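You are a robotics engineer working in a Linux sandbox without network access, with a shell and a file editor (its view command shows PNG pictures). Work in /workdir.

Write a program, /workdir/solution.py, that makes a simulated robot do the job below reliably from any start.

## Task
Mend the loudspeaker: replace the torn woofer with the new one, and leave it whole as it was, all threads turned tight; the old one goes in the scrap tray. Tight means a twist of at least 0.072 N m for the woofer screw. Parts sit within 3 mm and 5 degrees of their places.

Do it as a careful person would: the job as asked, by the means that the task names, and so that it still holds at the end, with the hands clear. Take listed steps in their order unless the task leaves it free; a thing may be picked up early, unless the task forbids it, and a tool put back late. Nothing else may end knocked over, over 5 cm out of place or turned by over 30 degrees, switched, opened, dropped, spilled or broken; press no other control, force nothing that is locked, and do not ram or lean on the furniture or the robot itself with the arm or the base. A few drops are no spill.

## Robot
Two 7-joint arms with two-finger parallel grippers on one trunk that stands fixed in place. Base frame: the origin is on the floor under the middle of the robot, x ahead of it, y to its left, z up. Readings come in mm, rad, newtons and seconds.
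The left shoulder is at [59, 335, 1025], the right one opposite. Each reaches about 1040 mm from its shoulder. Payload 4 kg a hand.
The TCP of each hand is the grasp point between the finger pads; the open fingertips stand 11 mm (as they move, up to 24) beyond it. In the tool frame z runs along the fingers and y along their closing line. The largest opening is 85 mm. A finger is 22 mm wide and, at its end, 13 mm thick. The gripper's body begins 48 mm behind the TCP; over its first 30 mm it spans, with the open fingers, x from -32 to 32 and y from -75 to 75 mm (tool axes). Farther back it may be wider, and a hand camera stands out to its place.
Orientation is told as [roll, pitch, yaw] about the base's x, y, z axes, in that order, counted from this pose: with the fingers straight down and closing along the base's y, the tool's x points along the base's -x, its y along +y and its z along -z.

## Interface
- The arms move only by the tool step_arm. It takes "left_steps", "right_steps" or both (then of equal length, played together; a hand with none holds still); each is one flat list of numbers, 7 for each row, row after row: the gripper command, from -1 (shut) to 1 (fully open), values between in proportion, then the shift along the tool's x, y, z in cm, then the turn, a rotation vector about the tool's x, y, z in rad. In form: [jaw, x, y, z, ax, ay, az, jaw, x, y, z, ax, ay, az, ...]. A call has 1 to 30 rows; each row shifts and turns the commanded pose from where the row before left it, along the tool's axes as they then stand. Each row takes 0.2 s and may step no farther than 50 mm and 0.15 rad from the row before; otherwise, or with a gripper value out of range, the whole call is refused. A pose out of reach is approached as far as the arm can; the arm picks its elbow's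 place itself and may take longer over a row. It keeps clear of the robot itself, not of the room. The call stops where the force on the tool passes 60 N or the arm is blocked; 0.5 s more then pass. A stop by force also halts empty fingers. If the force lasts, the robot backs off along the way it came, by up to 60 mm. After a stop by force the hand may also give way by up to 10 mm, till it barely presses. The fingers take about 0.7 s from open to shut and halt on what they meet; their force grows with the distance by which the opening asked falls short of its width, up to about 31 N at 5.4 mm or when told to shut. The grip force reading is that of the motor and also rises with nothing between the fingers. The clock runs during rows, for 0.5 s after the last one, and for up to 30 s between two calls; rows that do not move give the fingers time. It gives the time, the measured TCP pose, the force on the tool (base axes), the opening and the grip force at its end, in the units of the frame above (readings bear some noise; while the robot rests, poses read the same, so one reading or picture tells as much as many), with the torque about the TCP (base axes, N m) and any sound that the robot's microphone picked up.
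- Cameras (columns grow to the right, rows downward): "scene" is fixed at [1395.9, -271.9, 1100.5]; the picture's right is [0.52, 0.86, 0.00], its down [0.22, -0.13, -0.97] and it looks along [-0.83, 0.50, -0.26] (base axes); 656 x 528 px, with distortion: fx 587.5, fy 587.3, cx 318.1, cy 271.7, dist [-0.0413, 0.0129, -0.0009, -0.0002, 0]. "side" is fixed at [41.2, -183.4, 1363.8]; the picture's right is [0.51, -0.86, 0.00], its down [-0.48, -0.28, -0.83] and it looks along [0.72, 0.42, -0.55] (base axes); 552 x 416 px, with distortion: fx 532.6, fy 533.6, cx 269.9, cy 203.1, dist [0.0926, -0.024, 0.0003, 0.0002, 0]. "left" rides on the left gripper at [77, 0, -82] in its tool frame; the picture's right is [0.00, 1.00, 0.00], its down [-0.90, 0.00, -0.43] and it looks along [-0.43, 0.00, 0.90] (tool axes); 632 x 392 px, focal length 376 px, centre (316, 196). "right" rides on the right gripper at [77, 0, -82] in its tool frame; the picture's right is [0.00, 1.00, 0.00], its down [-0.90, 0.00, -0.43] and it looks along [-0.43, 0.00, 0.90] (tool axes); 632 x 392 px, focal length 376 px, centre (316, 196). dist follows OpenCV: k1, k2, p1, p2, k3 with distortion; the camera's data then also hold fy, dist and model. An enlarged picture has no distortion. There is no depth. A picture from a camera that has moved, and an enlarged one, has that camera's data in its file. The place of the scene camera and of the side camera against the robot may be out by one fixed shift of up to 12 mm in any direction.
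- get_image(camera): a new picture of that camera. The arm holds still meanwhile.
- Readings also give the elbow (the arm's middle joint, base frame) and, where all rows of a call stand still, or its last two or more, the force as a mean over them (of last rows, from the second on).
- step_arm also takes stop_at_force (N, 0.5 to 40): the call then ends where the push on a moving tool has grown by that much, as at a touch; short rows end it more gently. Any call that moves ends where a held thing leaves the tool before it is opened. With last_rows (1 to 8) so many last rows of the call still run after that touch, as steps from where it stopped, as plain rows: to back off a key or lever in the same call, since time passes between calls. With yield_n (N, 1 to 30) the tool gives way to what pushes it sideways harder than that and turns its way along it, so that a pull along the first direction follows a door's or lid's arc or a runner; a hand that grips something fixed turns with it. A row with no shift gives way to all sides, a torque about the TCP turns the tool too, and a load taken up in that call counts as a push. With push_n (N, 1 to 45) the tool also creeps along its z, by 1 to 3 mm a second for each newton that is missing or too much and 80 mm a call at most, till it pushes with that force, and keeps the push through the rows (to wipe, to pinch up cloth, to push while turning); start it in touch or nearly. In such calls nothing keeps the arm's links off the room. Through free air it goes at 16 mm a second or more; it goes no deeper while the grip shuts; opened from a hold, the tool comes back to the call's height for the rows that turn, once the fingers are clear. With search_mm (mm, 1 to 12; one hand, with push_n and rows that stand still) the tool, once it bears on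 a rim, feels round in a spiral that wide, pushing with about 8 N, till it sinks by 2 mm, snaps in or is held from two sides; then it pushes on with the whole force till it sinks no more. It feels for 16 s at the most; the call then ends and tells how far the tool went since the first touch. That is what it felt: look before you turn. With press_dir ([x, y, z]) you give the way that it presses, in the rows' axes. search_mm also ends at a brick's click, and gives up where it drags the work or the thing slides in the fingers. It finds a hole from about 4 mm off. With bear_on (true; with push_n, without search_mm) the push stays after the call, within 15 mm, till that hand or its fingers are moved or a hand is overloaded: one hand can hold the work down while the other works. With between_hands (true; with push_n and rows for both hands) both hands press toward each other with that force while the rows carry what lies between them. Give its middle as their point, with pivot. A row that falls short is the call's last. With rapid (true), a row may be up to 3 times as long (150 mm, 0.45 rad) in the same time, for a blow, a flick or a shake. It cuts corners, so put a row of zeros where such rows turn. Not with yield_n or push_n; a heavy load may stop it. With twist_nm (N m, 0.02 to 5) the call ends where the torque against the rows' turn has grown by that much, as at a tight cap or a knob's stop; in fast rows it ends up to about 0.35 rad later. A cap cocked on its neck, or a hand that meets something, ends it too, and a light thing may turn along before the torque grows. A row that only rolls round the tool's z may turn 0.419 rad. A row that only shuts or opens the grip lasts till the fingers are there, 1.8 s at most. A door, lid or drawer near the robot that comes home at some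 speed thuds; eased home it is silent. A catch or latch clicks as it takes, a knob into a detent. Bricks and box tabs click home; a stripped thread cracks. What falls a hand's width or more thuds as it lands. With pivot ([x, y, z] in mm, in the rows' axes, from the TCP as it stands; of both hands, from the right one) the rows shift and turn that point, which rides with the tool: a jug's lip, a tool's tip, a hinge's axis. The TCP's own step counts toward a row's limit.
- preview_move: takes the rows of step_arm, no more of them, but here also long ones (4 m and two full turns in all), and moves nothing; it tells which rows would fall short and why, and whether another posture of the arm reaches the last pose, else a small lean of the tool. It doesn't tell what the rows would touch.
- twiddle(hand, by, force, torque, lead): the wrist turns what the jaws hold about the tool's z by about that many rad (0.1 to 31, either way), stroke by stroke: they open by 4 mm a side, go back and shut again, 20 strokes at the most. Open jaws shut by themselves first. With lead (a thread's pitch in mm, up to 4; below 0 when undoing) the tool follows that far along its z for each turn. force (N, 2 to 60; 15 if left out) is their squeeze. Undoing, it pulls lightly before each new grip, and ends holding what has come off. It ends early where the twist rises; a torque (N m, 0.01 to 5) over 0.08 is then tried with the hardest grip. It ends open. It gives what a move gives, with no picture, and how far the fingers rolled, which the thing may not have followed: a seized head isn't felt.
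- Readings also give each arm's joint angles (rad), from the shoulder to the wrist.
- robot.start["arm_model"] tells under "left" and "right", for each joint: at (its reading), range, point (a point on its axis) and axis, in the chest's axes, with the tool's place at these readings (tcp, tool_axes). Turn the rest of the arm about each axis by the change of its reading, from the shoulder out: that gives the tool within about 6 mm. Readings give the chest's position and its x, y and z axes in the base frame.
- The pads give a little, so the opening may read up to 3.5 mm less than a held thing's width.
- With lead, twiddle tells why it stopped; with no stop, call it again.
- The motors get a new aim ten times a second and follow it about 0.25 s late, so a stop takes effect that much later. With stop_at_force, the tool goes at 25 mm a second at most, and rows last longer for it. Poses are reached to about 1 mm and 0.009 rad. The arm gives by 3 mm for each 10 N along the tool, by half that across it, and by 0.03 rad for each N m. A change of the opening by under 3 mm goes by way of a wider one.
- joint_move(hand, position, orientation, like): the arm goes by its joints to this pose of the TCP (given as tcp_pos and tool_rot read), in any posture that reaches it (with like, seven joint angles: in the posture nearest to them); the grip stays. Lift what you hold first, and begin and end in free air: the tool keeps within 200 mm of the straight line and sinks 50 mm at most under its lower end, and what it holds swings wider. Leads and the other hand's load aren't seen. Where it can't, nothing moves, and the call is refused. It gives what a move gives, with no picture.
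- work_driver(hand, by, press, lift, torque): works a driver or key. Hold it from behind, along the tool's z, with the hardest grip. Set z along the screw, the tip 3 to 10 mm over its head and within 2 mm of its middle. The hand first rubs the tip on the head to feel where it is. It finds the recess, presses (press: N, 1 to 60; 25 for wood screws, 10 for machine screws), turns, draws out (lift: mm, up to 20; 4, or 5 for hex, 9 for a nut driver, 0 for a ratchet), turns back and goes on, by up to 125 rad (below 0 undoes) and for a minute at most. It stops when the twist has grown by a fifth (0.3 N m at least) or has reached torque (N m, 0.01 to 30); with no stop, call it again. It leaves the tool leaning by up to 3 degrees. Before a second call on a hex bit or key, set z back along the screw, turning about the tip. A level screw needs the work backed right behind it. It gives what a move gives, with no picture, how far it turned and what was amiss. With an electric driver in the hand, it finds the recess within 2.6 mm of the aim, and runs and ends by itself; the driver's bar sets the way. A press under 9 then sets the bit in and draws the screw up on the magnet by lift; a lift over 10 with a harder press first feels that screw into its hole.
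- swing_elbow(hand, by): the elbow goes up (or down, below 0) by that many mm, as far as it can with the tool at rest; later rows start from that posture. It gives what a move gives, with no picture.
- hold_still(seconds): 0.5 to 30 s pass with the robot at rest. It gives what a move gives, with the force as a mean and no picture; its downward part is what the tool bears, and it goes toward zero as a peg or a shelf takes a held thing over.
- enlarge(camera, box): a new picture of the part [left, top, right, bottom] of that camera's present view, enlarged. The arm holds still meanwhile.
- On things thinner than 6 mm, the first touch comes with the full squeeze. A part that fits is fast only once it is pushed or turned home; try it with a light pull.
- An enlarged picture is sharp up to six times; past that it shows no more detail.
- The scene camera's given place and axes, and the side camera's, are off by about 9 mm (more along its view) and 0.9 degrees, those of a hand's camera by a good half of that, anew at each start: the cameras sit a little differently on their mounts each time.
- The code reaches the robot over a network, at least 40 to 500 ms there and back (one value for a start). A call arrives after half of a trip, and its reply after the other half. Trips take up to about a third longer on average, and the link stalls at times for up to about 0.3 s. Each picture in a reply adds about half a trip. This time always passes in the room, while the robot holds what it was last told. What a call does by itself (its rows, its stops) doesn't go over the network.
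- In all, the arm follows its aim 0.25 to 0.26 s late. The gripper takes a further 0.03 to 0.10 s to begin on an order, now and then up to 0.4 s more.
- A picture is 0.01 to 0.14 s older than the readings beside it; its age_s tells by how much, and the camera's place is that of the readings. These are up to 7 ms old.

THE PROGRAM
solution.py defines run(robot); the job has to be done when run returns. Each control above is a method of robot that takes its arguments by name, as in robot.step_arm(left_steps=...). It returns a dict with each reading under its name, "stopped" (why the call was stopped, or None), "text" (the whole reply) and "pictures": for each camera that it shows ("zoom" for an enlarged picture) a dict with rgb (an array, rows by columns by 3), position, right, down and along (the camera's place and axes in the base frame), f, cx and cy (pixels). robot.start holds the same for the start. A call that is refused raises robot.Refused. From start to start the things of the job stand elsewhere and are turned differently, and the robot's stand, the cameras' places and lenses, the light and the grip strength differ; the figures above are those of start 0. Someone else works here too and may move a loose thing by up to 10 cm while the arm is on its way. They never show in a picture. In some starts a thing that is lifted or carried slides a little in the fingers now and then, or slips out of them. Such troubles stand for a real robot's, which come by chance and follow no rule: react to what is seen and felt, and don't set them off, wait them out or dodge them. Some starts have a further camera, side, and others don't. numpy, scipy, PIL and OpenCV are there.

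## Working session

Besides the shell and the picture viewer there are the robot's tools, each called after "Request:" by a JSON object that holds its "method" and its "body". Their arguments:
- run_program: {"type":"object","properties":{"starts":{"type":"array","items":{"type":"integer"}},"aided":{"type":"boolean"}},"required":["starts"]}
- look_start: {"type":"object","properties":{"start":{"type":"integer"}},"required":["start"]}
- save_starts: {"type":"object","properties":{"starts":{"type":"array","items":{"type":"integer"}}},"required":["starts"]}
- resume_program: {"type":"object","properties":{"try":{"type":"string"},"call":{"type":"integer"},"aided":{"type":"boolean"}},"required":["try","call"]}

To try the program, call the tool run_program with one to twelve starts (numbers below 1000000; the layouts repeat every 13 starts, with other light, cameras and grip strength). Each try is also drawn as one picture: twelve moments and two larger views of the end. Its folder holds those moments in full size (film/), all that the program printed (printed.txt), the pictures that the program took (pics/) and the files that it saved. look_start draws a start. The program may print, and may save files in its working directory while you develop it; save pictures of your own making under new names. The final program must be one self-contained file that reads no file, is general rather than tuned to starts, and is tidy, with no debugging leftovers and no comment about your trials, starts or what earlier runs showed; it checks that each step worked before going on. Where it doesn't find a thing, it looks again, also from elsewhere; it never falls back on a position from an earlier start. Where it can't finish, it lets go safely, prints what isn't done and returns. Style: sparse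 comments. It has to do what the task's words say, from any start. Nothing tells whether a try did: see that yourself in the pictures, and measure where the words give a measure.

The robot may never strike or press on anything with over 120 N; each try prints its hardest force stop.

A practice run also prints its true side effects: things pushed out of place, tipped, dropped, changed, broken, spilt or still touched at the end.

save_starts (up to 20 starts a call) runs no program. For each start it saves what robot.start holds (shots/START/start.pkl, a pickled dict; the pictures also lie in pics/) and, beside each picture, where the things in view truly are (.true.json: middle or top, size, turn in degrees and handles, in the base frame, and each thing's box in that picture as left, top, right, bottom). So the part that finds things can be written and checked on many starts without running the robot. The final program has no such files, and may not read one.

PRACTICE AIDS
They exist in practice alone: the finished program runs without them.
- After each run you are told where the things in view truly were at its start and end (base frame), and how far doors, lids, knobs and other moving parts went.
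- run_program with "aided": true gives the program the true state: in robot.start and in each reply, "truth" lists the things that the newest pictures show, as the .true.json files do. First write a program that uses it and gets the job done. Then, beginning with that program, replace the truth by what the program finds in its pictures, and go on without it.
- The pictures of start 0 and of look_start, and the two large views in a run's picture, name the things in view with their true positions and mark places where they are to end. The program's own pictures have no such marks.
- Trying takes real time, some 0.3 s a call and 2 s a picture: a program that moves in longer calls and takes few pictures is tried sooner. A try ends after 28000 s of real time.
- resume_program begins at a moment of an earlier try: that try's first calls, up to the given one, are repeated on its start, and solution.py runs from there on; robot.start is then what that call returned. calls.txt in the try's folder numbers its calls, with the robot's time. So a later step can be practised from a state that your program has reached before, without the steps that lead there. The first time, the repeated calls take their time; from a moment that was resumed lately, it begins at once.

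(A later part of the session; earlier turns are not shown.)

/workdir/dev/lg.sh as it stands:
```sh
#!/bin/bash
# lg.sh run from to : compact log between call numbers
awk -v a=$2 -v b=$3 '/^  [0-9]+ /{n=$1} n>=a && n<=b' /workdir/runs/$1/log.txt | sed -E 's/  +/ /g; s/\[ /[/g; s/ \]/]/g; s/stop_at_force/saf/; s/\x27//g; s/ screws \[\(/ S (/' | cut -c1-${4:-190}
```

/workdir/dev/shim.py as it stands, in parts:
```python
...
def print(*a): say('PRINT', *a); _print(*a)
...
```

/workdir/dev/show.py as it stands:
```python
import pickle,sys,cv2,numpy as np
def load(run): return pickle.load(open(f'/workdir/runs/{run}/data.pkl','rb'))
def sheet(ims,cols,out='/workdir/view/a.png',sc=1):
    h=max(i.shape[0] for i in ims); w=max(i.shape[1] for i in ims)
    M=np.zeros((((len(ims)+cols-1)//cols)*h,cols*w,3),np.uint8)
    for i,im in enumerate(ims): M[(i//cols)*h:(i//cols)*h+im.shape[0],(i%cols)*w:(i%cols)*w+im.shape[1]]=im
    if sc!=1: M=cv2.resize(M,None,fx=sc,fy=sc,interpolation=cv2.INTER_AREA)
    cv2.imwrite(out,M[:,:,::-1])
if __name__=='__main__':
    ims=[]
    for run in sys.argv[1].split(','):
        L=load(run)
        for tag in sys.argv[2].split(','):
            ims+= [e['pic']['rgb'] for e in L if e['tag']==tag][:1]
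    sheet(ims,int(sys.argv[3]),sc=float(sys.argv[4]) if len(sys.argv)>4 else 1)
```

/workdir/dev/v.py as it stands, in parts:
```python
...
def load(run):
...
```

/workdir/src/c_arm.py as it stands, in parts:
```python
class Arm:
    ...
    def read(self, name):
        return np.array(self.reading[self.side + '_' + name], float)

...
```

```bash
cd /workdir && dev/lg.sh 026_start54 252 266 220 | grep -v settle; echo; dev/lg.sh 026_start58 296 310 220 | grep -v settle; echo; dev/lg.sh 025_start29 192 201 220 | grep -v settle; grep -E "lift_woofer l [67] " runs/026_start5[2-8]/log.txt | cut -c1-170 | head -20
```

```text
 252 384 insert_screw/pick_screw l 7 [671.5 -16.2 915.4] F [-0.1 -0.1 0.4] Tz -0.01 w 24.1 
 253 enlarge insert_screw/pick_screw/see_head
# search SCREW_HEAD [665.95 -22. 882.98] 0.0 sup 0.44
# head None true (array([0.1 , 0.87, -2.98]), 0)
 254 386 insert_screw/pick_screw/find_cabinet l 8 [602.5 59. 1030.2] F [0.8 -0.5 -0.1] Tz 0.03 w 24.1 
 255 get_image insert_screw/pick_screw/find_cabinet
# cabinet [629.61 21.08 869.98] 3.08 sup 0.66 err [-0.48 0.03 -0.02] 3.0 S ([-38.8, -39.1, 2.0], 0), ([-54.4, 136.0, 8.0], 0), ([39.4, -38.3, 2.0], 0), ([55.7, 135.1, 8.0], 0)]
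 256 388 insert_screw/pick_screw l 7 [669.5 -16.3 915.3] F [0.4 -0.5 0.4] Tz -0.03 w 24.1 
 257 enlarge insert_screw/pick_screw/see_head
# search SCREW_HEAD [666.28 -22.36 882.98] 0.0 sup 0.53
# head [-4.38 -6.6] true (array([0.35, 0.77, -2.98]), 0)
 258 389 insert_screw/pick_screw l 2 [665.2 -21.9 910.6] F [0.4 1. 0.2] Tz -0.05 w 24.1 
# put miss [-0.33 0.42 -0.43]
 259 391 insert_screw/pick_screw l 4 {saf: 3} [665.4 -21.8 902.1] F [-0.9 -0.1 -0.4] Tz -0.01 w 24.1 
 260 392 insert_screw/pick_screw l 2 [665.3 -22.1 901.3] F [0. -0.1 -0.1] Tz 0.0 w 24.1 
# put miss [-0.14 0.36 0.27]
 261 394 insert_screw/pick_screw l 4 [665.9 -15.7 901.8] F [-3.5 7.3 2.2] Tz 0.01 w 8.4 
 262 395 insert_screw/pick_screw l 5 {saf: 6} [666. -15.7 901.8] F [-0.1 0. 0.1] Tz -0.01 w 8.4 !! [TOUCH]
 263 398 insert_screw/pick_screw l 13 [667.5 -18.8 903.1] F [5.3 -4.5 0.7] Tz -0.01 w 8.4 
 264 400 insert_screw/pick_screw l 5 {saf: 6} [665.5 -15.2 910.9] F [0.5 -0.4 0.1] Tz 0.0 w 0.2 !! [stopped in row 5 (left hand): the held thing left the tool; the commanded pose is now the measured one]
PRINT not done: the hand lost what it held

 296 567 insert_screw/feed l 10 {saf: 1.5} [599.2 78.4 897.9] F [-0.2 0.1 0.7] Tz -0.01 w 8.8 !! [TOUCH]
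# feed True [-0.03 0.28 0.]
 297 569 insert_screw/release_screw l 4 [599.2 78.4 897.9] F [0.1 0.4 -0.3] Tz 0.02 w 24.0 
 298 571 insert_screw/release_screw l 3 [600.1 78.3 911.8] F [-0.1 0. 0.3] Tz 0.01 w 24.0 
 299 enlarge insert_screw/see_head
# search SCREW_HEAD [600.11 78.34 880.21] 0.0 sup 0.88
# head [0.09 0.12] true (array([-0.02, -0.22, -0.21]), 0)
 300 579 take_driver l 30 [377.4 212.6 993.6] F [0.7 1.4 0.4] Tz 0.0 w 70.2 
 301 580 take_driver l 1 [377.6 212.6 993.9] F [0.4 -0.1 0.4] Tz 0.0 w 70.2 
 302 get_image take_driver
# free DRIVER [378.72 213.6 745.05] sup 0.95
 303 582 take_driver l 2 [379.3 212.8 987.5] F [-0.6 -0.8 -0.4] Tz 0.02 w 70.2 
 304 585 take_driver l 8 {saf: 5} [379.2 212.8 954.9] F [-0.3 0.3 1.2] Tz 0.01 w 70.2 
 305 586 take_driver l 2 [379.3 213.5 952.6] F [-0.3 0.6 -0.7] Tz 0.03 w 70.2 
# put miss [-0.22 0.18 0.55]
 306 588 take_driver l 5 [379.7 212.7 952.9] F [0.5 -0.1 2.3] Tz -0.02 w 42.0 
 307 592 take_driver l 9 [379. 213.4 1045.8] F [-0.7 0.3 -3.4] Tz -0.02 w 42.0 
 308 get_image take_driver
# free DRIVER [376.73 213.62 838.48] sup 0.95
# driver [82.5 0.16 189.69] [-0.4 -0. -0.92] err [-0.27 -0.38 0.48]
 309 596 take_driver l 16 [343.9 18.2 1087.9] F [-0.5 -0.3 0.8] Tz 0.0 w 0.0 !! [heard: thud, thud, thud, thud, stopped in row 16 (left hand): the held thing left the tool; the commanded pose is now the measured one]
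PRINT not done: the hand lost what it held

 192 359 fit_new_woofer/lift_woofer l 6 [487. 7.4 834.8] F [0.9 0.2 -0.8] Tz -0.02 w 34.3 
 193 361 fit_new_woofer/lift_woofer l 6 {saf: 4} [487.3 7.3 815.1] F [-0.3 -0.3 0.3] Tz 0.02 w 34.3 
 194 363 fit_new_woofer/lift_woofer l 2 [487.4 7.3 814.2] F [0.1 0.3 -1.] Tz 0.01 w 34.3 
 195 364 fit_new_woofer/lift_woofer l 2 [487.4 7.3 814.3] F [-0.5 0.8 -0.2] Tz -0.03 w 34.3 
 196 365 fit_new_woofer/lift_woofer l 2 [487.1 6.3 814.3] F [0.3 0.5 -0.2] Tz 0.0 w 34.3 
# put miss [-0.27 -0.31 -0.1]
 197 367 fit_new_woofer/lift_woofer l 4 [487.1 6.5 814.4] F [-0.3 1.6 0.] Tz -0.02 w 19.7 
 198 369 fit_new_woofer/lift_woofer l 5 {saf: 14} [487.9 6.3 826.4] F [0. 0.5 -3.8] Tz 0.01 w 19.7 
 199 371 fit_new_woofer/lift_woofer l 6 [488. 6.7 877.2] F [-0.5 0.1 0.3] Tz 0.03 w 0.0 
 200 372 fit_new_woofer/carry l 15 [487.8 6.9 877.1] F [-0.6 0.4 0.4] Tz 0.0 w 0.0 !! [stopped in row 1 (left hand): the held thing left the tool; the commanded pose is now the measured one]
PRINT not done: the hand lost what it held
runs/026_start52/log.txt:  175 259 scrap_old_woofer/lift_woofer l 6 {'stop_at_force': 4} [658.5 148.8 893.9] F [0.3 0.  0.5] Tz 0.0 w 34.0 
runs/026_start52/log.txt:  181 268 scrap_old_woofer/lift_woofer l 6  [658.4 146.7 951.8] F [ 1.8 -0.1 -4.5] Tz -0.01 w 19.6 
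runs/026_start52/log.txt:  197 300 fit_new_woofer/lift_woofer l 6 {'stop_at_force': 4} [455.9 100.3 814.5] F [ 0.3 -0.5  0.1] Tz 0.03 w 34.3 
runs/026_start52/log.txt:  203 308 fit_new_woofer/lift_woofer l 6  [456.6 100.5 874.7] F [ 0.   1.2 -3.7] Tz 0.0 w 19.8 
runs/026_start53/log.txt:  209 370 scrap_old_woofer/lift_woofer l 6 {'stop_at_force': 4} [624.7  58.9 894.7] F [ 0.1 -0.2  0.6] Tz 0.02 w 34.1 
runs/026_start53/log.txt:  215 380 scrap_old_woofer/lift_woofer l 6  [626.8  58.2 955.3] F [ 0.   0.3 -3.4] Tz 0.0 w 20.1 
runs/026_start53/log.txt:  231 418 fit_new_woofer/lift_woofer l 6 {'stop_at_force': 4} [431.9  -4.5 818.9] F [ 1.3 -0.5 -0.8] Tz 0.01 w 33.9 
runs/026_start53/log.txt:  237 427 fit_new_woofer/lift_woofer l 6  [433.6  -0.9 876.7] F [ 0.1 -1.1 -4.4] Tz -0.03 w 20.0 
runs/026_start54/log.txt:  177 268 scrap_old_woofer/lift_woofer l 6 {'stop_at_force': 4} [620.7  26.2 893.7] F [-0.3 -0.1 -0.2] Tz -0.01 w 34.1 
runs/026_start54/log.txt:  181 274 scrap_old_woofer/lift_woofer l 6  [620.3  26.7 954.3] F [ 1.   0.4 -3.6] Tz -0.01 w 19.9 
runs/026_start54/log.txt:  197 306 fit_new_woofer/lift_woofer l 6 {'stop_at_force': 4} [447.3  16.2 816.3] F [0.4 0.3 0.2] Tz 0.02 w 34.2 
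runs/026_start54/log.txt:  202 313 fit_new_woofer/lift_woofer l 6  [447.4  18.2 877. ] F [-0.2  0.3 -4.1] Tz 0.02 w 19.9 
runs/026_start55/log.txt:  230 348 scrap_old_woofer/lift_woofer l 6 {'stop_at_force': 4} [672.2 106.5 893.6] F [-0.6 -0.3 -0.1] Tz -0.03 w 33.9 
runs/026_start55/log.txt:  234 355 scrap_old_woofer/lift_woofer l 6  [672.  104.9 954.3] F [ 0.8 -0.1 -4.4] Tz 0.01 w 19.5 
runs/026_start55/log.txt:  252 393 fit_new_woofer/lift_woofer l 6  [477.3 120.1 836.6] F [-0.4 -0.3  0.5] Tz -0.02 w 34.4 
runs/026_start55/log.txt:  253 395 fit_new_woofer/lift_woofer l 6 {'stop_at_force': 4} [477.6 119.1 815.8] F [-0.1  0.1 -0.4] Tz 0.02 w 34.4 
runs/026_start55/log.txt:  259 404 fit_new_woofer/lift_woofer l 6  [477.6 119.1 875.7] F [-0.5  1.1 -5.4] Tz -0.02 w 19.7 
runs/026_start56/log.txt:  173 257 scrap_old_woofer/lift_woofer l 6 {'stop_at_force': 4} [617.4   6.4 894.7] F [-0.3  0.4 -0.2] Tz -0.01 w 34.4 
runs/026_start56/log.txt:  179 265 scrap_old_woofer/lift_woofer l 6  [618.1   7.5 955. ] F [-0.2  0.9 -3.4] Tz 0.04 w 19.6 
runs/026_start56/log.txt:  195 297 fit_new_woofer/lift_woofer l 6 {'stop_at_force': 4} [407.5 -31.6 815.7] F [ 0.6 -0.3 -0.1] Tz 0.02 w 33.8 
```

```bash
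cd /workdir && for d in runs/016_* runs/02[4-6]_*; do echo "$(basename $d): $(grep -h PRINT $d/log.txt | cut -c7-80) $(grep -c thud $d/log.txt)"; done; cat runs/016_start13/printed.txt | tail -3
```

```text
016_start13:  0
016_start14:  0
016_start15:  0
016_start16:  0
016_start17:  0
016_start18:  0
016_start19:  0
016_start20:  0
016_start21:  0
016_start22:  0
016_start24:  0
016_start25:  0
024_start27: not done: the bit did not go into a screw 0
024_start28: done 0
024_start29: not done: the bit did not go into a screw 0
024_start30: not done: the bit did not go into a screw 0
024_start31: not done: the left arm did not get there: out of reach 0
024_start32: done 0
025_start29: not done: the hand lost what it held 0
025_start33: not done: the woofer is not in the hand as it should be 0
025_start34: not done: a screw did not come tight 0
025_start35: not done: a screw did not come tight 0
025_start36: not done: a screw could not be picked up 0
025_start37: not done: the scrap tray is nowhere to be seen 0
025_start38: not done: the new woofer did not go into its seat 0
025_start44: done 0
026_start46: done 0
026_start47: not done: the hand lost what it held 1
026_start48: done 0
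026_start49: done 0
026_start50: not done: the torn woofer is not seen in the tray 0
026_start51: done 0
026_start52: done 0
026_start53: done 0
026_start54: not done: the hand lost what it held 0
026_start55: done 0
026_start56: done 0
026_start58: not done: the hand lost what it held 1
```

```bash
cd /workdir && dev/lg.sh 026_start47 1 999 200 | grep -v settle | tail -16; python dev/slides.py 026_start47 025_start36 026_start56 026_start46; sed -n '/^def driver_outline\|^DRIVER\|^BLOCK/,+6p' src_driver/b_vis.py | head -50
```

```text
 307 494 take_driver l 8 {saf: 5} [372.3 206.2 957.] F [-0.5 -0.3 -0.1] Tz 0.01 w 70.1 
 308 495 take_driver l 2 [372.1 206. 954.4] F [0.6 0.1 0.2] Tz -0.01 w 70.1 
 309 496 take_driver l 2 [371.4 205.2 953.3] F [-0.6 0.2 0.1] Tz 0.01 w 70.1 
# put miss [0.07 -0.53 0.85]
 310 498 take_driver l 5 [371.7 205.1 953.5] F [0.1 -0.6 0.5] Tz 0.0 w 42.0 
 311 501 take_driver l 9 [372.2 205. 1047.3] F [0.2 0. -3.1] Tz -0.01 w 42.0 
 312 get_image take_driver
# free DRIVER [376.42 205.77 839.58] sup 0.95
# driver [89.13 0.92 187.66] [-0.43 -0. -0.9] err [-0.58 -0.23 -0.42]
 313 507 take_driver l 23 [340.1 0.2 1087.8] F [-0.4 0.2 -2.4] Tz 0.04 w 42.0 
# dock [374.76 206.06 809.86] 26.57054079372342
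 314 get_image set_way/green_shows
# free DRIVER [340.48 0.41 880.06] sup 0.95
# driver [89.31 0.88 187.69] [-0.43 -0. -0.9] err [0.48 0.41 -0.95]
 315 511 set_way l 16 [340.9 0.5 1087.6] F [0.1 0.2 0.3] Tz -0.03 w 0.1 !! [heard: thud, stopped in row 16 (left hand): the held thing left the tool; the commanded pose is now the measured one]
PRINT not done: the hand lost what it held
025_start36 | take [ 83.5 1.8 188.6] 42:undo [-6. -1.5 8.2] 87:stow_driver [-11.5 -0.6 15.9]
026_start46 | take [ 83.6 1. 189.2] 38:green_shows [-3.7 -0.5 4.3] S120 [-0.55 0.47] true ( ([-0.21, 0.67, 0.01]), 1) S279 [ 0.88 -0.16] true ( ([0.05, 0.15, 0.21]), 0) | take [ 88.2 -0.2 186.4] 336:tighten [ 4.7 0.7 -3.1] 349:set_way [-9. -0.4 8.3]
026_start47 | take [ 83. 0. 188.6] S107 [-0.56 -0.48] true ( ([ 0.13, -0.05, -0.46]), 0) S126 [-0.85 -0.27] true ( ([-0.5 , 0.08, 0.14]), 1) S145 [1.23 0.58] true ( ([ 1.13, -0.19, 0.64]), 0) S295 [-0.66 0.67] true ( ([-0.49, 0.67, 0.04]), 0) | take [ 89.1 0.9 187.7] !!315 ['heard: thud', 'stopped in row 16 (left hand): the held thing left t
026_start56 | take [ 84.7 1. 189.3] S227 [ 0.75 -0.4 ] true ( ([-0.29, -0.03, 0.31]), 1) S251 [ 1.07 -0.42] true ( ([-0.06, 0.06, 1.41]), 0) | take [ 84.6 -4.1 189. ] 324:set_way [-6.9 4.1 7.2] 348:tighten [-6.8 0. 6.5] 370:tighten [ 1.9 0.2 -0.9] 372:tighten [-4.5 -0.3 6.4] 381:tighten [ 2.3 0.1 -1. ] 404:tighten [ 12.3 -1.4 -18.2] 407:tighten [-5.3 0.6 5. ]
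DRIVER = np.vstack([polygon([[21.1, -13, 126], [21.1, 13, 126], [21.1, 13, 190], [21.1, -13, 190]], X, 1, 1.5, X),
                    plus(5, 1.12, -Y, DRIVER_LENGTH)])
BLOCK_HOLE = circle(5.5, LIGHT, 24)
SCREW_HEAD = circle(2.85, LIGHT, 32)
CONE = circle(34.15, WARM, 72)
WOOFER = np.vstack([CONE, rectangle(97.8, 97.8, X + WARM / 2, 3, 9)])
BOX = np.vstack([circle(33.3, LIGHT, 60, (0, 102, 1.5)), rectangle(150, 230, WARM, 6, 3, (0, 40, 0))])
```

View /workdir/start0/pics/000_side.png

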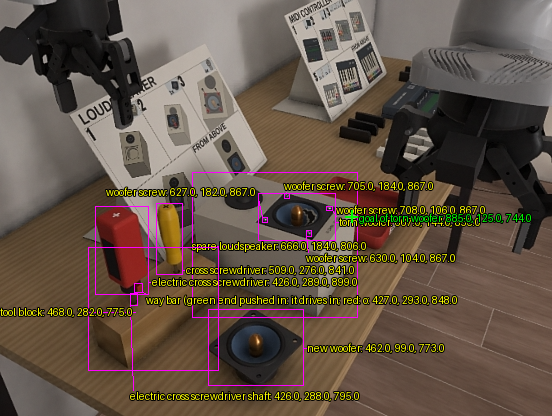

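```bash
cd /workdir && mkdir -p src_fingers && cp src/*.py src_fingers/ && python - <<'E'
exec(open('/workdir/dev/v.py').read())
d=load('026_start55')
for e in d[:60]:
    if 'driver' in e['tag'] or 'green' in e['tag'] or 'undo' in e['tag']: print(e['n'], e['tag'], e['kind'])
import cv2
ims=[cv2.imdecode(e['pic']['rgb'],1) for e in d if e['tag'] in ('take_driver','undo/seat_bit','undo/seat_bit/find_cabinet')][:4]
sheet(ims,2)
E
cat dev/v.py
```

```text
5 calibrate/find_driver/scan get_image
6 calibrate/find_driver/scan enlarge
31 take_driver get_image
39 take_driver get_image
41 green_shows get_image
42 set_way/green_shows get_image
44 undo/seat_bit/find_cabinet get_image
46 undo/seat_bit get_image
53 undo/seat_bit/find_cabinet get_image
55 undo/seat_bit get_image
62 undo/seat_bit/find_cabinet get_image
64 undo/seat_bit get_image
71 undo/seat_bit/find_cabinet get_image
73 undo/seat_bit get_image
82 stow_driver get_image
83 stow_driver enlarge
136 stow_driver get_image
137 stow_driver enlarge
import sys,pickle,glob,time; sys.path.insert(0,'/workdir/dev')
from show import load,sheet
for f in sorted(glob.glob('/workdir/src/[a-c]_*.py')): exec(open(f).read())
np.set_printoptions(suppress=True,precision=2,linewidth=200)
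R16=['016_start%d'%i for i in (13,14,15,16,17,18,19,20,21,22,24)]
def tr(e,name):
    for t in e['truth'] or []:
        if t['name']==name: return t
def toolpose(e,side='left'):
    r=e['read']; return np.array(r[side+'_tcp_pos']),Rotation.from_euler('xyz',r[side+'_tool_rot']).as_matrix()@FLIP
def tags(L,*t): return [e for e in L if e['tag'] in t]
def flat(v,place,reach,grain):
    s=np.arange(-round(reach/grain),round(reach/grain)+1)*grain
    P=place.origin+s[None,:,None]*place.R[:,0]+s[::-1,None,None]*place.R[:,1]
    return np.uint8(np.nan_to_num(v.sample(v.pixel(P))))
def draw(v,outline,origin,R,col=(0,255,0),im=None,k=1):
    if im is None: im=cv2.resize(np.array(v.picture['rgb']),None,fx=k,fy=k,interpolation=cv2.INTER_CUBIC)
    for p in v.pixel(origin+outline[:,:3]@R.T):
        q=(p+0.5)*k-0.5
        if abs(q).max()<5000: cv2.circle(im,(int(round(q[0]*8)),int(round(q[1]*8))),6,col,-1,cv2.LINE_AA,3)
    return im
MT=pickle.load(open('/workdir/dev/mounts.pkl','rb'))
def vw(run,e): return View(e['pic'],e['mount'] if 'mount' in e else np.r_[MT[run][:6],0,0,0] if run in MT else np.zeros(9))
def tplace(e,name,z):
    t=tr(e,name); return Place(level(t.get('centre',t.get('top')),z),t['yaw']*DEG)
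def grid(im,reach,grain,step):
    im=im.copy(); n=round(reach/grain)
    for s in np.arange(-(reach//step)*step,reach+1e-6,step):
        k=int(round(s/grain))+n
        im[k,::6]=(0,255,0); im[::6,k]=(0,255,0)
    return im
def dpose(e):
    s=tr(e,'electric cross screwdriver shaft'); d=tr(e,'electric cross screwdriver')
    if not s or not d: return None
    tip=np.array(s['pivot']); z=np.array(d['centre'])-tip; z/=np.linalg.norm(z); x=heading(d['yaw']*DEG); x-=z*(x@z); x/=np.linalg.norm(x)
    return tip,np.array([x,np.cross(z,x),z]).T
def moved(o,d): o=o.copy(); o[:,:3]+=d; return o

def load(run):
    out=[]
    with open(f'/workdir/runs/{run}/data.pkl','rb') as f:
        while True:
            try: e=pickle.load(f)
            except EOFError: break
            if isinstance(e,list): return e
            e['pic']['rgb']=cv2.imdecode(e['pic']['rgb'],1); out.append(e)
    return outTraceback (most recent call last):
  File "<stdin>", line 6, in <module>
cv2.error: OpenCV(4.12.0) /io/opencv/modules/imgcodecs/src/loadsave.cpp:1268: error: (-215:Assertion failed) buf.checkVector(1, CV_8U) > 0 in function 'imdecode_'
```

View /workdir/view/a.png

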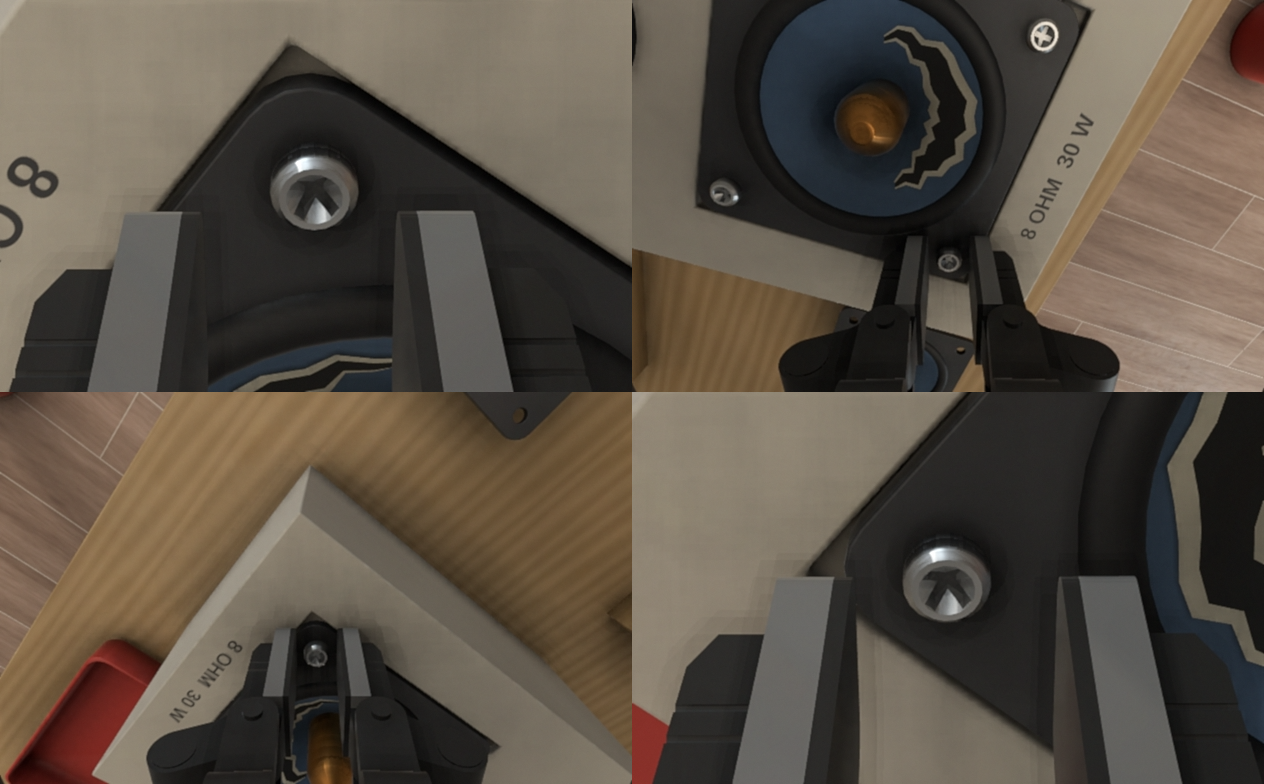

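```bash
cd /workdir && ls && wc -l src/* src_driver/* src_fingers/* dev/*.py dev/*.sh && cat dev/build.sh && cat src_driver/a_geo.py
```

```text
dev
pics
runs
shots
solution.py
src
src_driver
src_fingers
start0
view
    86 src/a_geo.py
   169 src/b_vis.py
   117 src/c_arm.py
   459 src/d_job.py
    94 src_driver/a_geo.py
   172 src_driver/b_vis.py
   102 src_driver/c_arm.py
   582 src_driver/d_job.py
    86 src_fingers/a_geo.py
   169 src_fingers/b_vis.py
   117 src_fingers/c_arm.py
   459 src_fingers/d_job.py
    71 dev/base.py
    19 dev/calsim.py
    17 dev/carry.py
    23 dev/e1.py
    36 dev/e10.py
    24 dev/e11.py
    40 dev/e12.py
    52 dev/e13.py
    30 dev/e2.py
    22 dev/e3.py
    34 dev/e4.py
    70 dev/e5.py
    14 dev/e6.py
     7 dev/e7.py
     8 dev/e8.py
    25 dev/e9.py
    16 dev/heads.py
   114 dev/job.py
    19 dev/kin.py
     8 dev/mont.py
   102 dev/mot.py
    37 dev/reach.py
    81 dev/shim.py
    15 dev/show.py
    23 dev/slides.py
    10 dev/strip.py
     2 dev/sub.py
    11 dev/sum.py
     8 dev/t1.py
    18 dev/t10.py
    24 dev/t2.py
     9 dev/t3.py
    18 dev/t4.py
    12 dev/t5.py
    13 dev/t6.py
    11 dev/t7.py
     8 dev/t8.py
    15 dev/t9.py
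    47 dev/v.py
    24 dev/x1.py
    39 dev/x2.py
     6 dev/build.sh
     3 dev/lg.sh
  3797 total
#!/bin/bash
cd /workdir
cat src/[a-z]_*.py > solution.py
[ "$1" = debug ] && cat dev/shim.py >> solution.py
[ -n "$2" ] && cat "$2" >> solution.py
python -c "import runpy; runpy.run_path('solution.py')" && wc -l solution.py
"""Replace the loudspeaker's torn woofer, using the left hand and its camera; the right hand flips the driver's bar."""
import cv2
import numpy as np
from scipy.optimize import least_squares
from scipy.spatial.transform import Rotation

X, Y, UP = np.eye(3)
FLIP = np.diag([-1.0, 1.0, -1.0])
SHOULDER = np.array([60.0, 335.0, 1025.0])
DEG = np.pi / 180
CAMERA_AT = np.array([76.9, 0.0, -81.6])
CAMERA_AXES = np.array([[0, 1, 0], [-0.90259, 0, -0.43051], [-0.43051, 0, 0.90259]]).T
FINGERTIPS = np.array([0.0, 0.0, 22.0])

# Sizes of the parts in mm. The cabinet's own frame lies on its upper face, in the middle of the woofer.
CABINET_HEIGHT, WOOFER_HEIGHT, BLOCK_HEIGHT, TRAY_HEIGHT, TRAY_FLOOR, HOLE_DEPTH = 130, 51, 70, 30, 4, 64
DRIVER_LENGTH, DRIVER_GRIP, BAR_HEIGHT, SCREW_LENGTH = 220.25, 207, 102, 16
FLANGE, TIGHT_HEAD, LOOSE_HEAD = 1, 5, 10
PROOF_TWIST = 0.13
CORNERS = [(-39, 39), (39, -39), (39, 39), (-39, -39)]
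PARKING = {(-39, 39): (-55, 136), (39, 39): (55, 136), (39, -39): (55, 86), (-39, -39): (-55, 86)}


class Trouble(Exception):
    pass


class Slipped(Trouble):
    pass


def rot(vector):
    return Rotation.from_rotvec(vector).as_matrix()


def rotvec(R):
    return Rotation.from_matrix(R).as_rotvec()


def heading(angle):
    return np.array([np.cos(angle), np.sin(angle), 0.0])


def level(point, z):
    return np.array([point[0], point[1], z], float)


def apart(a, b):
    return np.hypot(a[0] - b[0], a[1] - b[1])


def wrap(angle, period=2 * np.pi):
    return (angle + period / 2) % period - period / 2


def radial(point):
    return np.arctan2(point[1] - SHOULDER[1], point[0] - SHOULDER[0])


def attitude(yaw, lean=0.0, toward=None):
    """Fingers down and turned by yaw, then swung by lean toward a heading (the yaw itself if none)."""
    swing = np.cross(heading(yaw if toward is None else toward), UP)
    return rot(lean * swing) @ rot(yaw * UP) @ FLIP


def yaw_and_swing(R, lowest):
    axis = np.cross(-UP, R[:, 2])
    size = np.linalg.norm(axis)
    swing = axis / max(size, 1e-9) * np.arctan2(size, -R[2, 2])
    Q = rot(-swing) @ R @ FLIP
    return (np.arctan2(Q[1, 0], Q[0, 0]) - lowest) % (2 * np.pi) + lowest, swing


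def around(step, count):
    """No offset first, then rings of offsets."""
    rings = [step * ring * heading(k * np.pi / (2 * ring) + k % 2 * np.pi * (ring == 2))
             for ring in (1, 2) for k in range(4 * ring)]
    return ([np.zeros(3)] + rings)[:count]


class Place:
    """Where a level thing stands: a point of it and its turn about the vertical."""

    def __init__(self, origin, yaw, support=0.0):
        self.origin, self.yaw, self.support = np.array(origin, float), yaw, support
        self.R = rot(yaw * UP)

    def at(self, x=0.0, y=0.0, z=0.0):
        return self.origin + self.R @ [x, y, z]

    def local(self, point):
        return self.R.T @ (point - self.origin)
```

```bash
cd /workdir && cat src_driver/b_vis.py
```

```text
# An outline has one row for each edge point: its place, the direction across the edge, the direction
# along it, and the mix of red, green and blue that rises across it.
LIGHT = np.array([1.0, 1.0, 1.0]) / 3
WARM = np.array([1.0, 0.0, -1.0])
RED = np.array([1.0, -1.0, 0.0])


def polygon(corners, rise, step, inset=0.0, normal=UP):
    """Sides of a polygon that runs anticlockwise about normal; rise grows outward."""
    rows = []
    corners = np.array(corners, float)
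    for a, b in zip(corners, np.roll(corners, -1, 0)):
        length = np.linalg.norm(b - a)
        along = (b - a) / length
        count = max(2, round((length - 2 * inset) / step))
        for s in inset + (np.arange(count) + 0.5) / count * (length - 2 * inset):
            rows.append([*(a + s * along), *np.cross(along, normal), *along, *rise])
    return np.array(rows)


def rectangle(width, depth, rise, step, inset=0.0, middle=(0, 0, 0)):
    corners = np.array([[1, 1, 0], [-1, 1, 0], [-1, -1, 0], [1, -1, 0]]) * [width / 2, depth / 2, 0]
    return polygon(corners + middle, rise, step, inset)


def circle(radius, rise, count, middle=(0, 0, 0)):
    turns = np.arange(count) * 2 * np.pi / count
    return np.array([[*(middle + radius * heading(a)), *heading(a), *heading(a + np.pi / 2), *rise] for a in turns])


def plus(reach, half, rise, z=0.0):
    arm = np.array([[reach, -half, z], [reach, half, z], [half, half, z]])
    return polygon(np.vstack([arm @ rot(k * np.pi / 2 * UP).T for k in range(4)]), rise, 0.7, 0.6)


CROSS = plus(5, 1.12, -Y)
DRIVER = np.vstack([polygon([[21.1, -13, 126], [21.1, 13, 126], [21.1, 13, 190], [21.1, -13, 190]], X, 1, 1.5, X),
                    plus(5, 1.12, -Y, DRIVER_LENGTH)])
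BLOCK_HOLE = circle(5.5, LIGHT, 24)
SCREW_HEAD = circle(2.85, LIGHT, 32)
CONE = circle(34.15, WARM, 72)
WOOFER = np.vstack([CONE, rectangle(97.8, 97.8, X + WARM / 2, 3, 9)])
BOX = np.vstack([circle(33.3, LIGHT, 60, (0, 102, 1.5)), rectangle(150, 230, WARM, 6, 3, (0, 40, 0))])
CABINET = np.vstack([BOX, rectangle(100, 100, LIGHT, 5, 8, (0, 0, 0.5))])
OPEN_CABINET = np.vstack([BOX] + [circle(4, -WARM, 16, (x, y, -3)) for x, y in CORNERS])
TRAY = rectangle(170, 170, -RED, 6, 15)


class View:
    """A picture of the left hand's camera. mount: its shift and turn in its own axes, and a fixed shift."""

    def __init__(self, picture, mount):
        self.picture = picture
        axes = Rotation.from_matrix(np.array([picture[k] for k in ('right', 'down', 'along')]).T).as_matrix()
        told = picture['position'] + mount[6:]
        self.eye, self.axes = told + axes @ mount[:3], axes @ rot(mount[3:6])
        self.tool_axes = axes @ CAMERA_AXES.T
        self.tcp = told - self.tool_axes @ CAMERA_AT
        self.f = picture['f']
        self.centre = np.array([picture['cx'], picture['cy']]) - 0.5
        self.rgb = cv2.GaussianBlur(np.float32(picture['rgb']), (0, 0), 0.8)

    def pixel(self, points):
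        v = (points - self.eye) @ self.axes
        return self.centre + self.f * v[..., :2] / np.maximum(v[..., 2:], 1.0)

    def in_hand(self, origin, R):
        return self.tool_axes.T @ (origin - self.tcp), self.tool_axes.T @ R

    def in_room(self, origin, R):
        return self.tcp + self.tool_axes @ origin, self.tool_axes @ R

    def onto(self, pixel, z):
        ray = self.axes @ [*((pixel - self.centre) / self.f), 1.0]
        return self.eye + ray * (z - self.eye[2]) / ray[2]

    def sample(self, pixels):
        pixels = np.float32(np.clip(pixels, -9, 9999))
        return cv2.remap(self.rgb, pixels[..., 0], pixels[..., 1], cv2.INTER_LINEAR, borderValue=(np.nan,) * 3)

    def from_above(self, middle, reach, grain):
        """The level plane through middle as a map: rows run along y, columns along x."""
        steps = np.arange(-round(reach / grain), round(reach / grain) + 1) * grain
        points = middle + steps[None, :, None] * X + steps[:, None, None] * Y
        return self.sample(self.pixel(points)), points

    def edges(self, points, along, across, rise, reach):
        """For each point, the strongest edge within reach (mm): its pixel, its normal and its contrast."""
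        at = self.pixel(points)
        tangent = self.pixel(points + 0.1 * along) - at
        normal = tangent[:, ::-1] * [1, -1] / np.linalg.norm(tangent, axis=1, keepdims=True)
        scale = np.sum((self.pixel(points + 0.1 * across) - at) * normal, 1) * 10
        normal *= np.sign(scale)[:, None]
        half = int(np.clip(2 * reach * np.median(abs(scale)), 4, 120)) + 3
        steps = np.arange(-half, half + 1) / 2
        rgb = self.sample(at[:, None] + steps[None, :, None] * normal[:, None])
        seen = ~np.isnan(rgb).any((1, 2))
        rgb = np.nan_to_num(rgb)
        profile = np.einsum('nmc,nc->nm', rgb, rise)
        slope = profile[:, 4:] - profile[:, :-4]
        rows, best = np.arange(len(at)), slope[:, 1:-1].argmax(1) + 1
        a, b, c = (slope[rows, best + k] for k in (-1, 0, 1))
        offset = steps[best + 2] + np.clip((a - c) / np.minimum(a - 2 * b + c, -1e-6), -1, 1) / 4
        contrast = b / (rgb[rows, best + 2].mean(1) + 15) * (seen & (b >= a) & (b >= c))
        return at + offset[:, None] * normal, normal, contrast, abs(scale)

    def fit(self, outline, pose, guess, reaches, stiffness=0.0):
        """Adjust the numbers that pose() takes till the outline lies on edges; also gives the share that does."""
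        guess = np.array(guess, float)
        numbers = guess
        for reach in reaches:
            origin, R = pose(numbers)
            found, normal, contrast, scale = self.edges(
                origin + outline[:, :3] @ R.T, outline[:, 6:9] @ R.T, outline[:, 3:6] @ R.T, outline[:, 9:], reach)
            weight = np.clip(contrast / 0.08 - 0.5, 0, 1)
            slack = max(0.4, reach * np.median(scale) / 4)

            def misses(numbers):
                origin, R = pose(numbers)
                return np.sum((self.pixel(origin + outline[:, :3] @ R.T) - found) * normal, 1)

            numbers = least_squares(lambda n: np.append(weight * misses(n), (stiffness + 1e-3) * (n - guess)),
                                    numbers, loss='cauchy', f_scale=slack, x_scale='jac', max_nfev=15).x
        return numbers, np.mean((weight > 0.5) * (abs(misses(numbers)) < np.maximum(0.8, 0.4 * scale)))

    def settle(self, outline, place, reaches=(3, 1.5, 1)):
        """Shift a level outline onto the edges, and turn it too unless it is round."""
        turns = float(np.ptp(np.linalg.norm(outline[:, :2], axis=1)) > 0.1)

        def pose(n):
            return place.origin + level(n, 0), rot((place.yaw + turns * n[2]) * UP)

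        numbers, support = self.fit(outline, pose, np.zeros(3), reaches)
        return Place(pose(numbers)[0], place.yaw + turns * numbers[2], support)

    def settle_free(self, outline, origin, R, reaches, stiffness):
        """As settle, for a thing that may also be tilted, higher or lower."""
        middle = outline[:, :3].mean(0)

        def pose(n):
            turned = R @ rot(n[3:] / 100)
            return origin + R @ (middle + n[:3]) - turned @ middle, turned

        numbers, support = self.fit(outline, pose, np.zeros(6), reaches, stiffness)
        return *pose(numbers), support

    def search(self, outline, middle, reach, yaws, grain):
        """The place within reach of middle, at its height, where the outline fits best."""
        size = int(np.abs(outline[:, :3]).max() * 1.5 / grain) + 2
        rgb, points = self.from_above(middle, reach + size * grain, grain)
        rgb = cv2.GaussianBlur(rgb, (0, 0), 1.0)
        rises, kind = np.unique(outline[:, 9:], axis=0, return_inverse=True)
        fields = []
        for rise in rises:
            slope = np.dstack(np.gradient(rgb @ rise)[::-1])
            slope /= np.linalg.norm(slope, axis=2, keepdims=True) + 0.04 * (rgb.mean(2, keepdims=True) + 15)
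            fields.append(np.float32(np.nan_to_num(slope)))
        best = []
        for yaw in yaws:
            R = rot(yaw * UP)
            cells = np.int32(np.round((outline[:, :3] @ R.T)[:, :2] / grain)) + size
            score = 0
            for k, field in enumerate(fields):
                stencil, mine = np.zeros((2 * size + 1, 2 * size + 1, 2), np.float32), kind.ravel() == k
                np.add.at(stencil, (cells[mine, 1], cells[mine, 0]), (outline[mine, 3:6] @ R.T)[:, :2])
                score = score + cv2.matchTemplate(field, stencil, cv2.TM_CCORR)
            _, top, _, (column, row) = cv2.minMaxLoc(score)
            best.append((top, yaw, points[row + size, column + size]))
        _, yaw, origin = max(best, key=lambda b: b[0])
        return self.settle(outline, Place(origin, yaw), (2 * grain, grain, min(grain, 1.0)))
```

```bash
cd /workdir && cat src_driver/c_arm.py; echo ------------; diff src_driver/c_arm.py src_fingers/c_arm.py; diff src_driver/a_geo.py src_fingers/a_geo.py; diff src_driver/b_vis.py src_fingers/b_vis.py
```

```text
class Arm:
    def __init__(self, robot, side, lowest_yaw):
        self.robot, self.side, self.lowest_yaw = robot, side, lowest_yaw
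        self.reading, self.jaw = robot.start, 1.0
        self.aim = self.pose()

    def read(self, name):
        return np.array(self.reading[self.side + '_' + name], float)

    def pose(self):
        return self.read('tcp_pos'), Rotation.from_euler('xyz', self.read('tool_rot')).as_matrix() @ FLIP

    def at(self, point):
        position, R = self.pose()
        return position + R @ point

    def rows(self, way, step, turn):
        (position, R), rows = self.aim, []
        for goal, Q in way:
            Q = R if Q is None else Q
            (yaw, swing), (new_yaw, new_swing) = (yaw_and_swing(M, self.lowest_yaw) for M in (R, Q))
            angle = abs(new_yaw - yaw) + np.linalg.norm(new_swing - swing)
            count = int(np.ceil(max(1, np.linalg.norm(goal - position) / step, angle / turn)))
            for t in np.arange(1, count + 1) / count:
                N = rot(swing + t * (new_swing - swing)) @ rot((yaw + t * (new_yaw - yaw)) * UP) @ FLIP
                rows.append([self.jaw, *(R.T @ (goal - position) / count / 10), *rotvec(R.T @ N)])
                R = N
            position = np.array(goal, float)
        self.aim = position, R
        return rows

    def play(self, way=(), step=40, turn=0.14, rest=1, **options):
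        """Run through the poses of way; tells why the arm stopped early, if it did."""
        rows = self.rows(way, step, turn) + [[self.jaw, 0, 0, 0, 0, 0, 0]] * rest
        for first in range(0, len(rows), 30):
            steps = [float(v) for row in rows[first:first + 30] for v in row]
            self.reading = self.robot.step_arm(**{self.side + '_steps': steps}, **options)
            stopped = self.reading['stopped'] or ('out of reach' if 'out of reach' in self.reading['text'] else None)
            if stopped:
                self.aim = self.pose()
                if 'left the tool' in stopped:
                    raise Slipped('the hand lost what it held')
                return stopped
        return None

    def go(self, *way, step=40, trust=0.3, slack=15):
        goal = way[-1][0], next((R for _, R in way[::-1] if R is not None), self.aim[1])
        stopped = self.play(way, step)
        if stopped == 'out of reach':
            stopped = self.play([goal], step)
        position, R = self.pose()
        miss, tilt = position - goal[0], rotvec(R @ goal[1].T)
        if stopped and (stopped != 'out of reach' or np.linalg.norm(miss) > slack):
            raise Trouble(f'the {self.side} arm did not get there: {stopped}')
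        if stopped or np.linalg.norm(miss) > 2.5 or np.linalg.norm(tilt) > 0.015:
            trust = 1.0
        self.aim = goal[0] + trust * miss, rot(trust * tilt) @ goal[1]

    def put(self, point, target, R, within=0.5, tries=4):
        for _ in range(tries):
            self.go((target - R @ point, R), step=15, trust=0.5)
            miss = self.at(point) - target
            if np.hypot(*miss[:2]) < within and abs(miss[2]) < 2 * within:
                return

    def feel(self, shift, force, step):
        """Shift till something is touched; tells whether it was."""
        return bool(self.play([(self.aim[0] + shift, None)], step, stop_at_force=force))

    def rise(self, by, step=15):
        self.go((self.aim[0] + by * UP, None), step=step)

    def above(self, point, z):
        """The waypoint straight up that brings point to the height z, unless it is higher already."""
        position, R = self.aim
        return position + max(0.0, z - (position + R @ point)[2]) * UP, None

    def turned(self, point, angle, turn):
        """The waypoints, turn apart, that turn the hand about the vertical through point."""
        position, R = self.aim
        count = int(np.ceil(abs(angle) / turn))
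        turns = [rot(angle * k / count * UP) @ R for k in range(1, count + 1)]
        return [(position + R @ point - Q @ point, Q) for Q in turns]

    def set_jaw(self, width):
        self.jaw = width / 42.5 - 1

    def grip(self, width, rest=4):
        self.set_jaw(width)
        self.play(rest=rest)
        return self.read('width')

    def press(self, force, way=(), **options):
        stopped = self.play(way, push_n=force, press_dir=[float(v) for v in self.pose()[1].T @ -UP], **options)
        self.aim = self.pose()[0], self.aim[1]
        return stopped

    def twist(self, point, angle, turn, force, torque):
        """Press down and turn about the vertical through point; tells whether that torque came up."""
        return 'torque' in (self.press(force, self.turned(point, angle, turn), rest=0, twist_nm=torque) or '')


------------
2,3c2,5
<     def __init__(self, robot, side, lowest_yaw):
<         self.robot, self.side, self.lowest_yaw = robot, side, lowest_yaw
---
>     """One arm. sense is the way round that its wrist can turn the hand from pointing away from the shoulder."""
> 
>     def __init__(self, robot, side, sense):
>         self.robot, self.side, self.sense, self.shoulder = robot, side, sense, SHOULDER * [1, sense, 1]
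16a19,34
>     def outward(self, point, turn, lean):
>         """The attitude at point that leans away from the shoulder, turned by so much the way the wrist can."""
>         toward = radial(point, self.shoulder)
>         return attitude(toward + self.sense * turn, lean, toward)
> 
>     def yaw_and_swing(self, position, R):
>         axis = np.cross(-UP, R[:, 2])
>         size = np.linalg.norm(axis)
>         swing = axis / max(size, 1e-9) * np.arctan2(size, -R[2, 2])
>         Q = rot(-swing) @ R @ FLIP
>         middle = radial(position, self.shoulder) + self.sense * 2.6
>         return middle + wrap(np.arctan2(Q[1, 0], Q[0, 0]) - middle), swing
> 
>     def still(self, count):
>         return [[self.jaw, 0, 0, 0, 0, 0, 0]] * count
> 
21c39
<             (yaw, swing), (new_yaw, new_swing) = (yaw_and_swing(M, self.lowest_yaw) for M in (R, Q))
---
>             (yaw, swing), (new_yaw, new_swing) = self.yaw_and_swing(position, R), self.yaw_and_swing(goal, Q)
32,34c50,51
<     def play(self, way=(), step=40, turn=0.14, rest=1, **options):
<         """Run through the poses of way; tells why the arm stopped early, if it did."""
<         rows = self.rows(way, step, turn) + [[self.jaw, 0, 0, 0, 0, 0, 0]] * rest
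---
>     def send(self, rows, **options):
>         """Tells why the arm stopped early, if it did."""
46c63,66
<     def go(self, *way, step=40, trust=0.3, slack=15):
---
>     def play(self, way=(), step=40, turn=0.14, rest=1, **options):
>         return self.send(self.rows(way, step, turn) + self.still(rest), **options)
> 
>     def go(self, *way, step=40, turn=0.14, trust=0.3, slack=15):
48c68
<         stopped = self.play(way, step)
---
>         stopped = self.play(way, step, turn)
78,84d97
<     def turned(self, point, angle, turn):
<         """The waypoints, turn apart, that turn the hand about the vertical through point."""
<         position, R = self.aim
<         count = int(np.ceil(abs(angle) / turn))
<         turns = [rot(angle * k / count * UP) @ R for k in range(1, count + 1)]
<         return [(position + R @ point - Q @ point, Q) for Q in turns]
< 
93,100c106,115
<     def press(self, force, way=(), **options):
<         stopped = self.play(way, push_n=force, press_dir=[float(v) for v in self.pose()[1].T @ -UP], **options)
<         self.aim = self.pose()[0], self.aim[1]
<         return stopped
< 
<     def twist(self, point, angle, turn, force, torque):
<         """Press down and turn about the vertical through point; tells whether that torque came up."""
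<         return 'torque' in (self.press(force, self.turned(point, angle, turn), rest=0, twist_nm=torque) or '')
---
>     def regrip(self, pose):
>         """Open, roll to that pose and shut again; tells whether a screw's head is between the fingers."""
>         self.set_jaw(16)
>         rows = self.still(1) + self.rows([pose], 40, ROLL)
>         self.set_jaw(0)
>         return not self.send(rows + self.still(1)) and 7.5 < self.read('width') < 10.5
> 
>     def twist(self, pose, turn):
>         """Roll to that pose; tells whether the twist of a tight screw came up on the way."""
>         return 'torque' in (self.play([pose], turn=turn, rest=0, twist_nm=PROOF_TWIST) or '')
13c13,14
< FINGERTIPS = np.array([0.0, 0.0, 22.0])
---
> FINGERTIPS, NAILS = 22 * UP, 24.3 * UP
> UPRIGHT_REACH, HAND_LENGTH = 704, 330
16,19c17,19
< CABINET_HEIGHT, WOOFER_HEIGHT, BLOCK_HEIGHT, TRAY_HEIGHT, TRAY_FLOOR, HOLE_DEPTH = 130, 51, 70, 30, 4, 64
< DRIVER_LENGTH, DRIVER_GRIP, BAR_HEIGHT, SCREW_LENGTH = 220.25, 207, 102, 16
< FLANGE, TIGHT_HEAD, LOOSE_HEAD = 1, 5, 10
< PROOF_TWIST = 0.13
---
> CABINET_HEIGHT, WOOFER_HEIGHT, DRIVER_HEIGHT, TRAY_HEIGHT, TRAY_FLOOR = 130, 51, 226.25, 30, 4
> SCREW_LENGTH, PITCH, FLANGE, TIGHT_HEAD, LOOSE_HEAD = 16, 0.7, 1, 5, 10
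> PROOF_TWIST, STROKE, ROLL = 0.11, 4.8, 0.41
56,57c56,57
< def radial(point):
<     return np.arctan2(point[1] - SHOULDER[1], point[0] - SHOULDER[0])
---
> def radial(point, shoulder=SHOULDER):
>     return np.arctan2(point[1] - shoulder[1], point[0] - shoulder[0])
64,71d63
< 
< 
< def yaw_and_swing(R, lowest):
<     axis = np.cross(-UP, R[:, 2])
<     size = np.linalg.norm(axis)
<     swing = axis / max(size, 1e-9) * np.arctan2(size, -R[2, 2])
<     Q = rot(-swing) @ R @ FLIP
<     return (np.arctan2(Q[1, 0], Q[0, 0]) - lowest) % (2 * np.pi) + lowest, swing
37,39d36
< DRIVER = np.vstack([polygon([[21.1, -13, 126], [21.1, 13, 126], [21.1, 13, 190], [21.1, -13, 190]], X, 1, 1.5, X),
<                     plus(5, 1.12, -Y, DRIVER_LENGTH)])
< BLOCK_HOLE = circle(5.5, LIGHT, 24)
```

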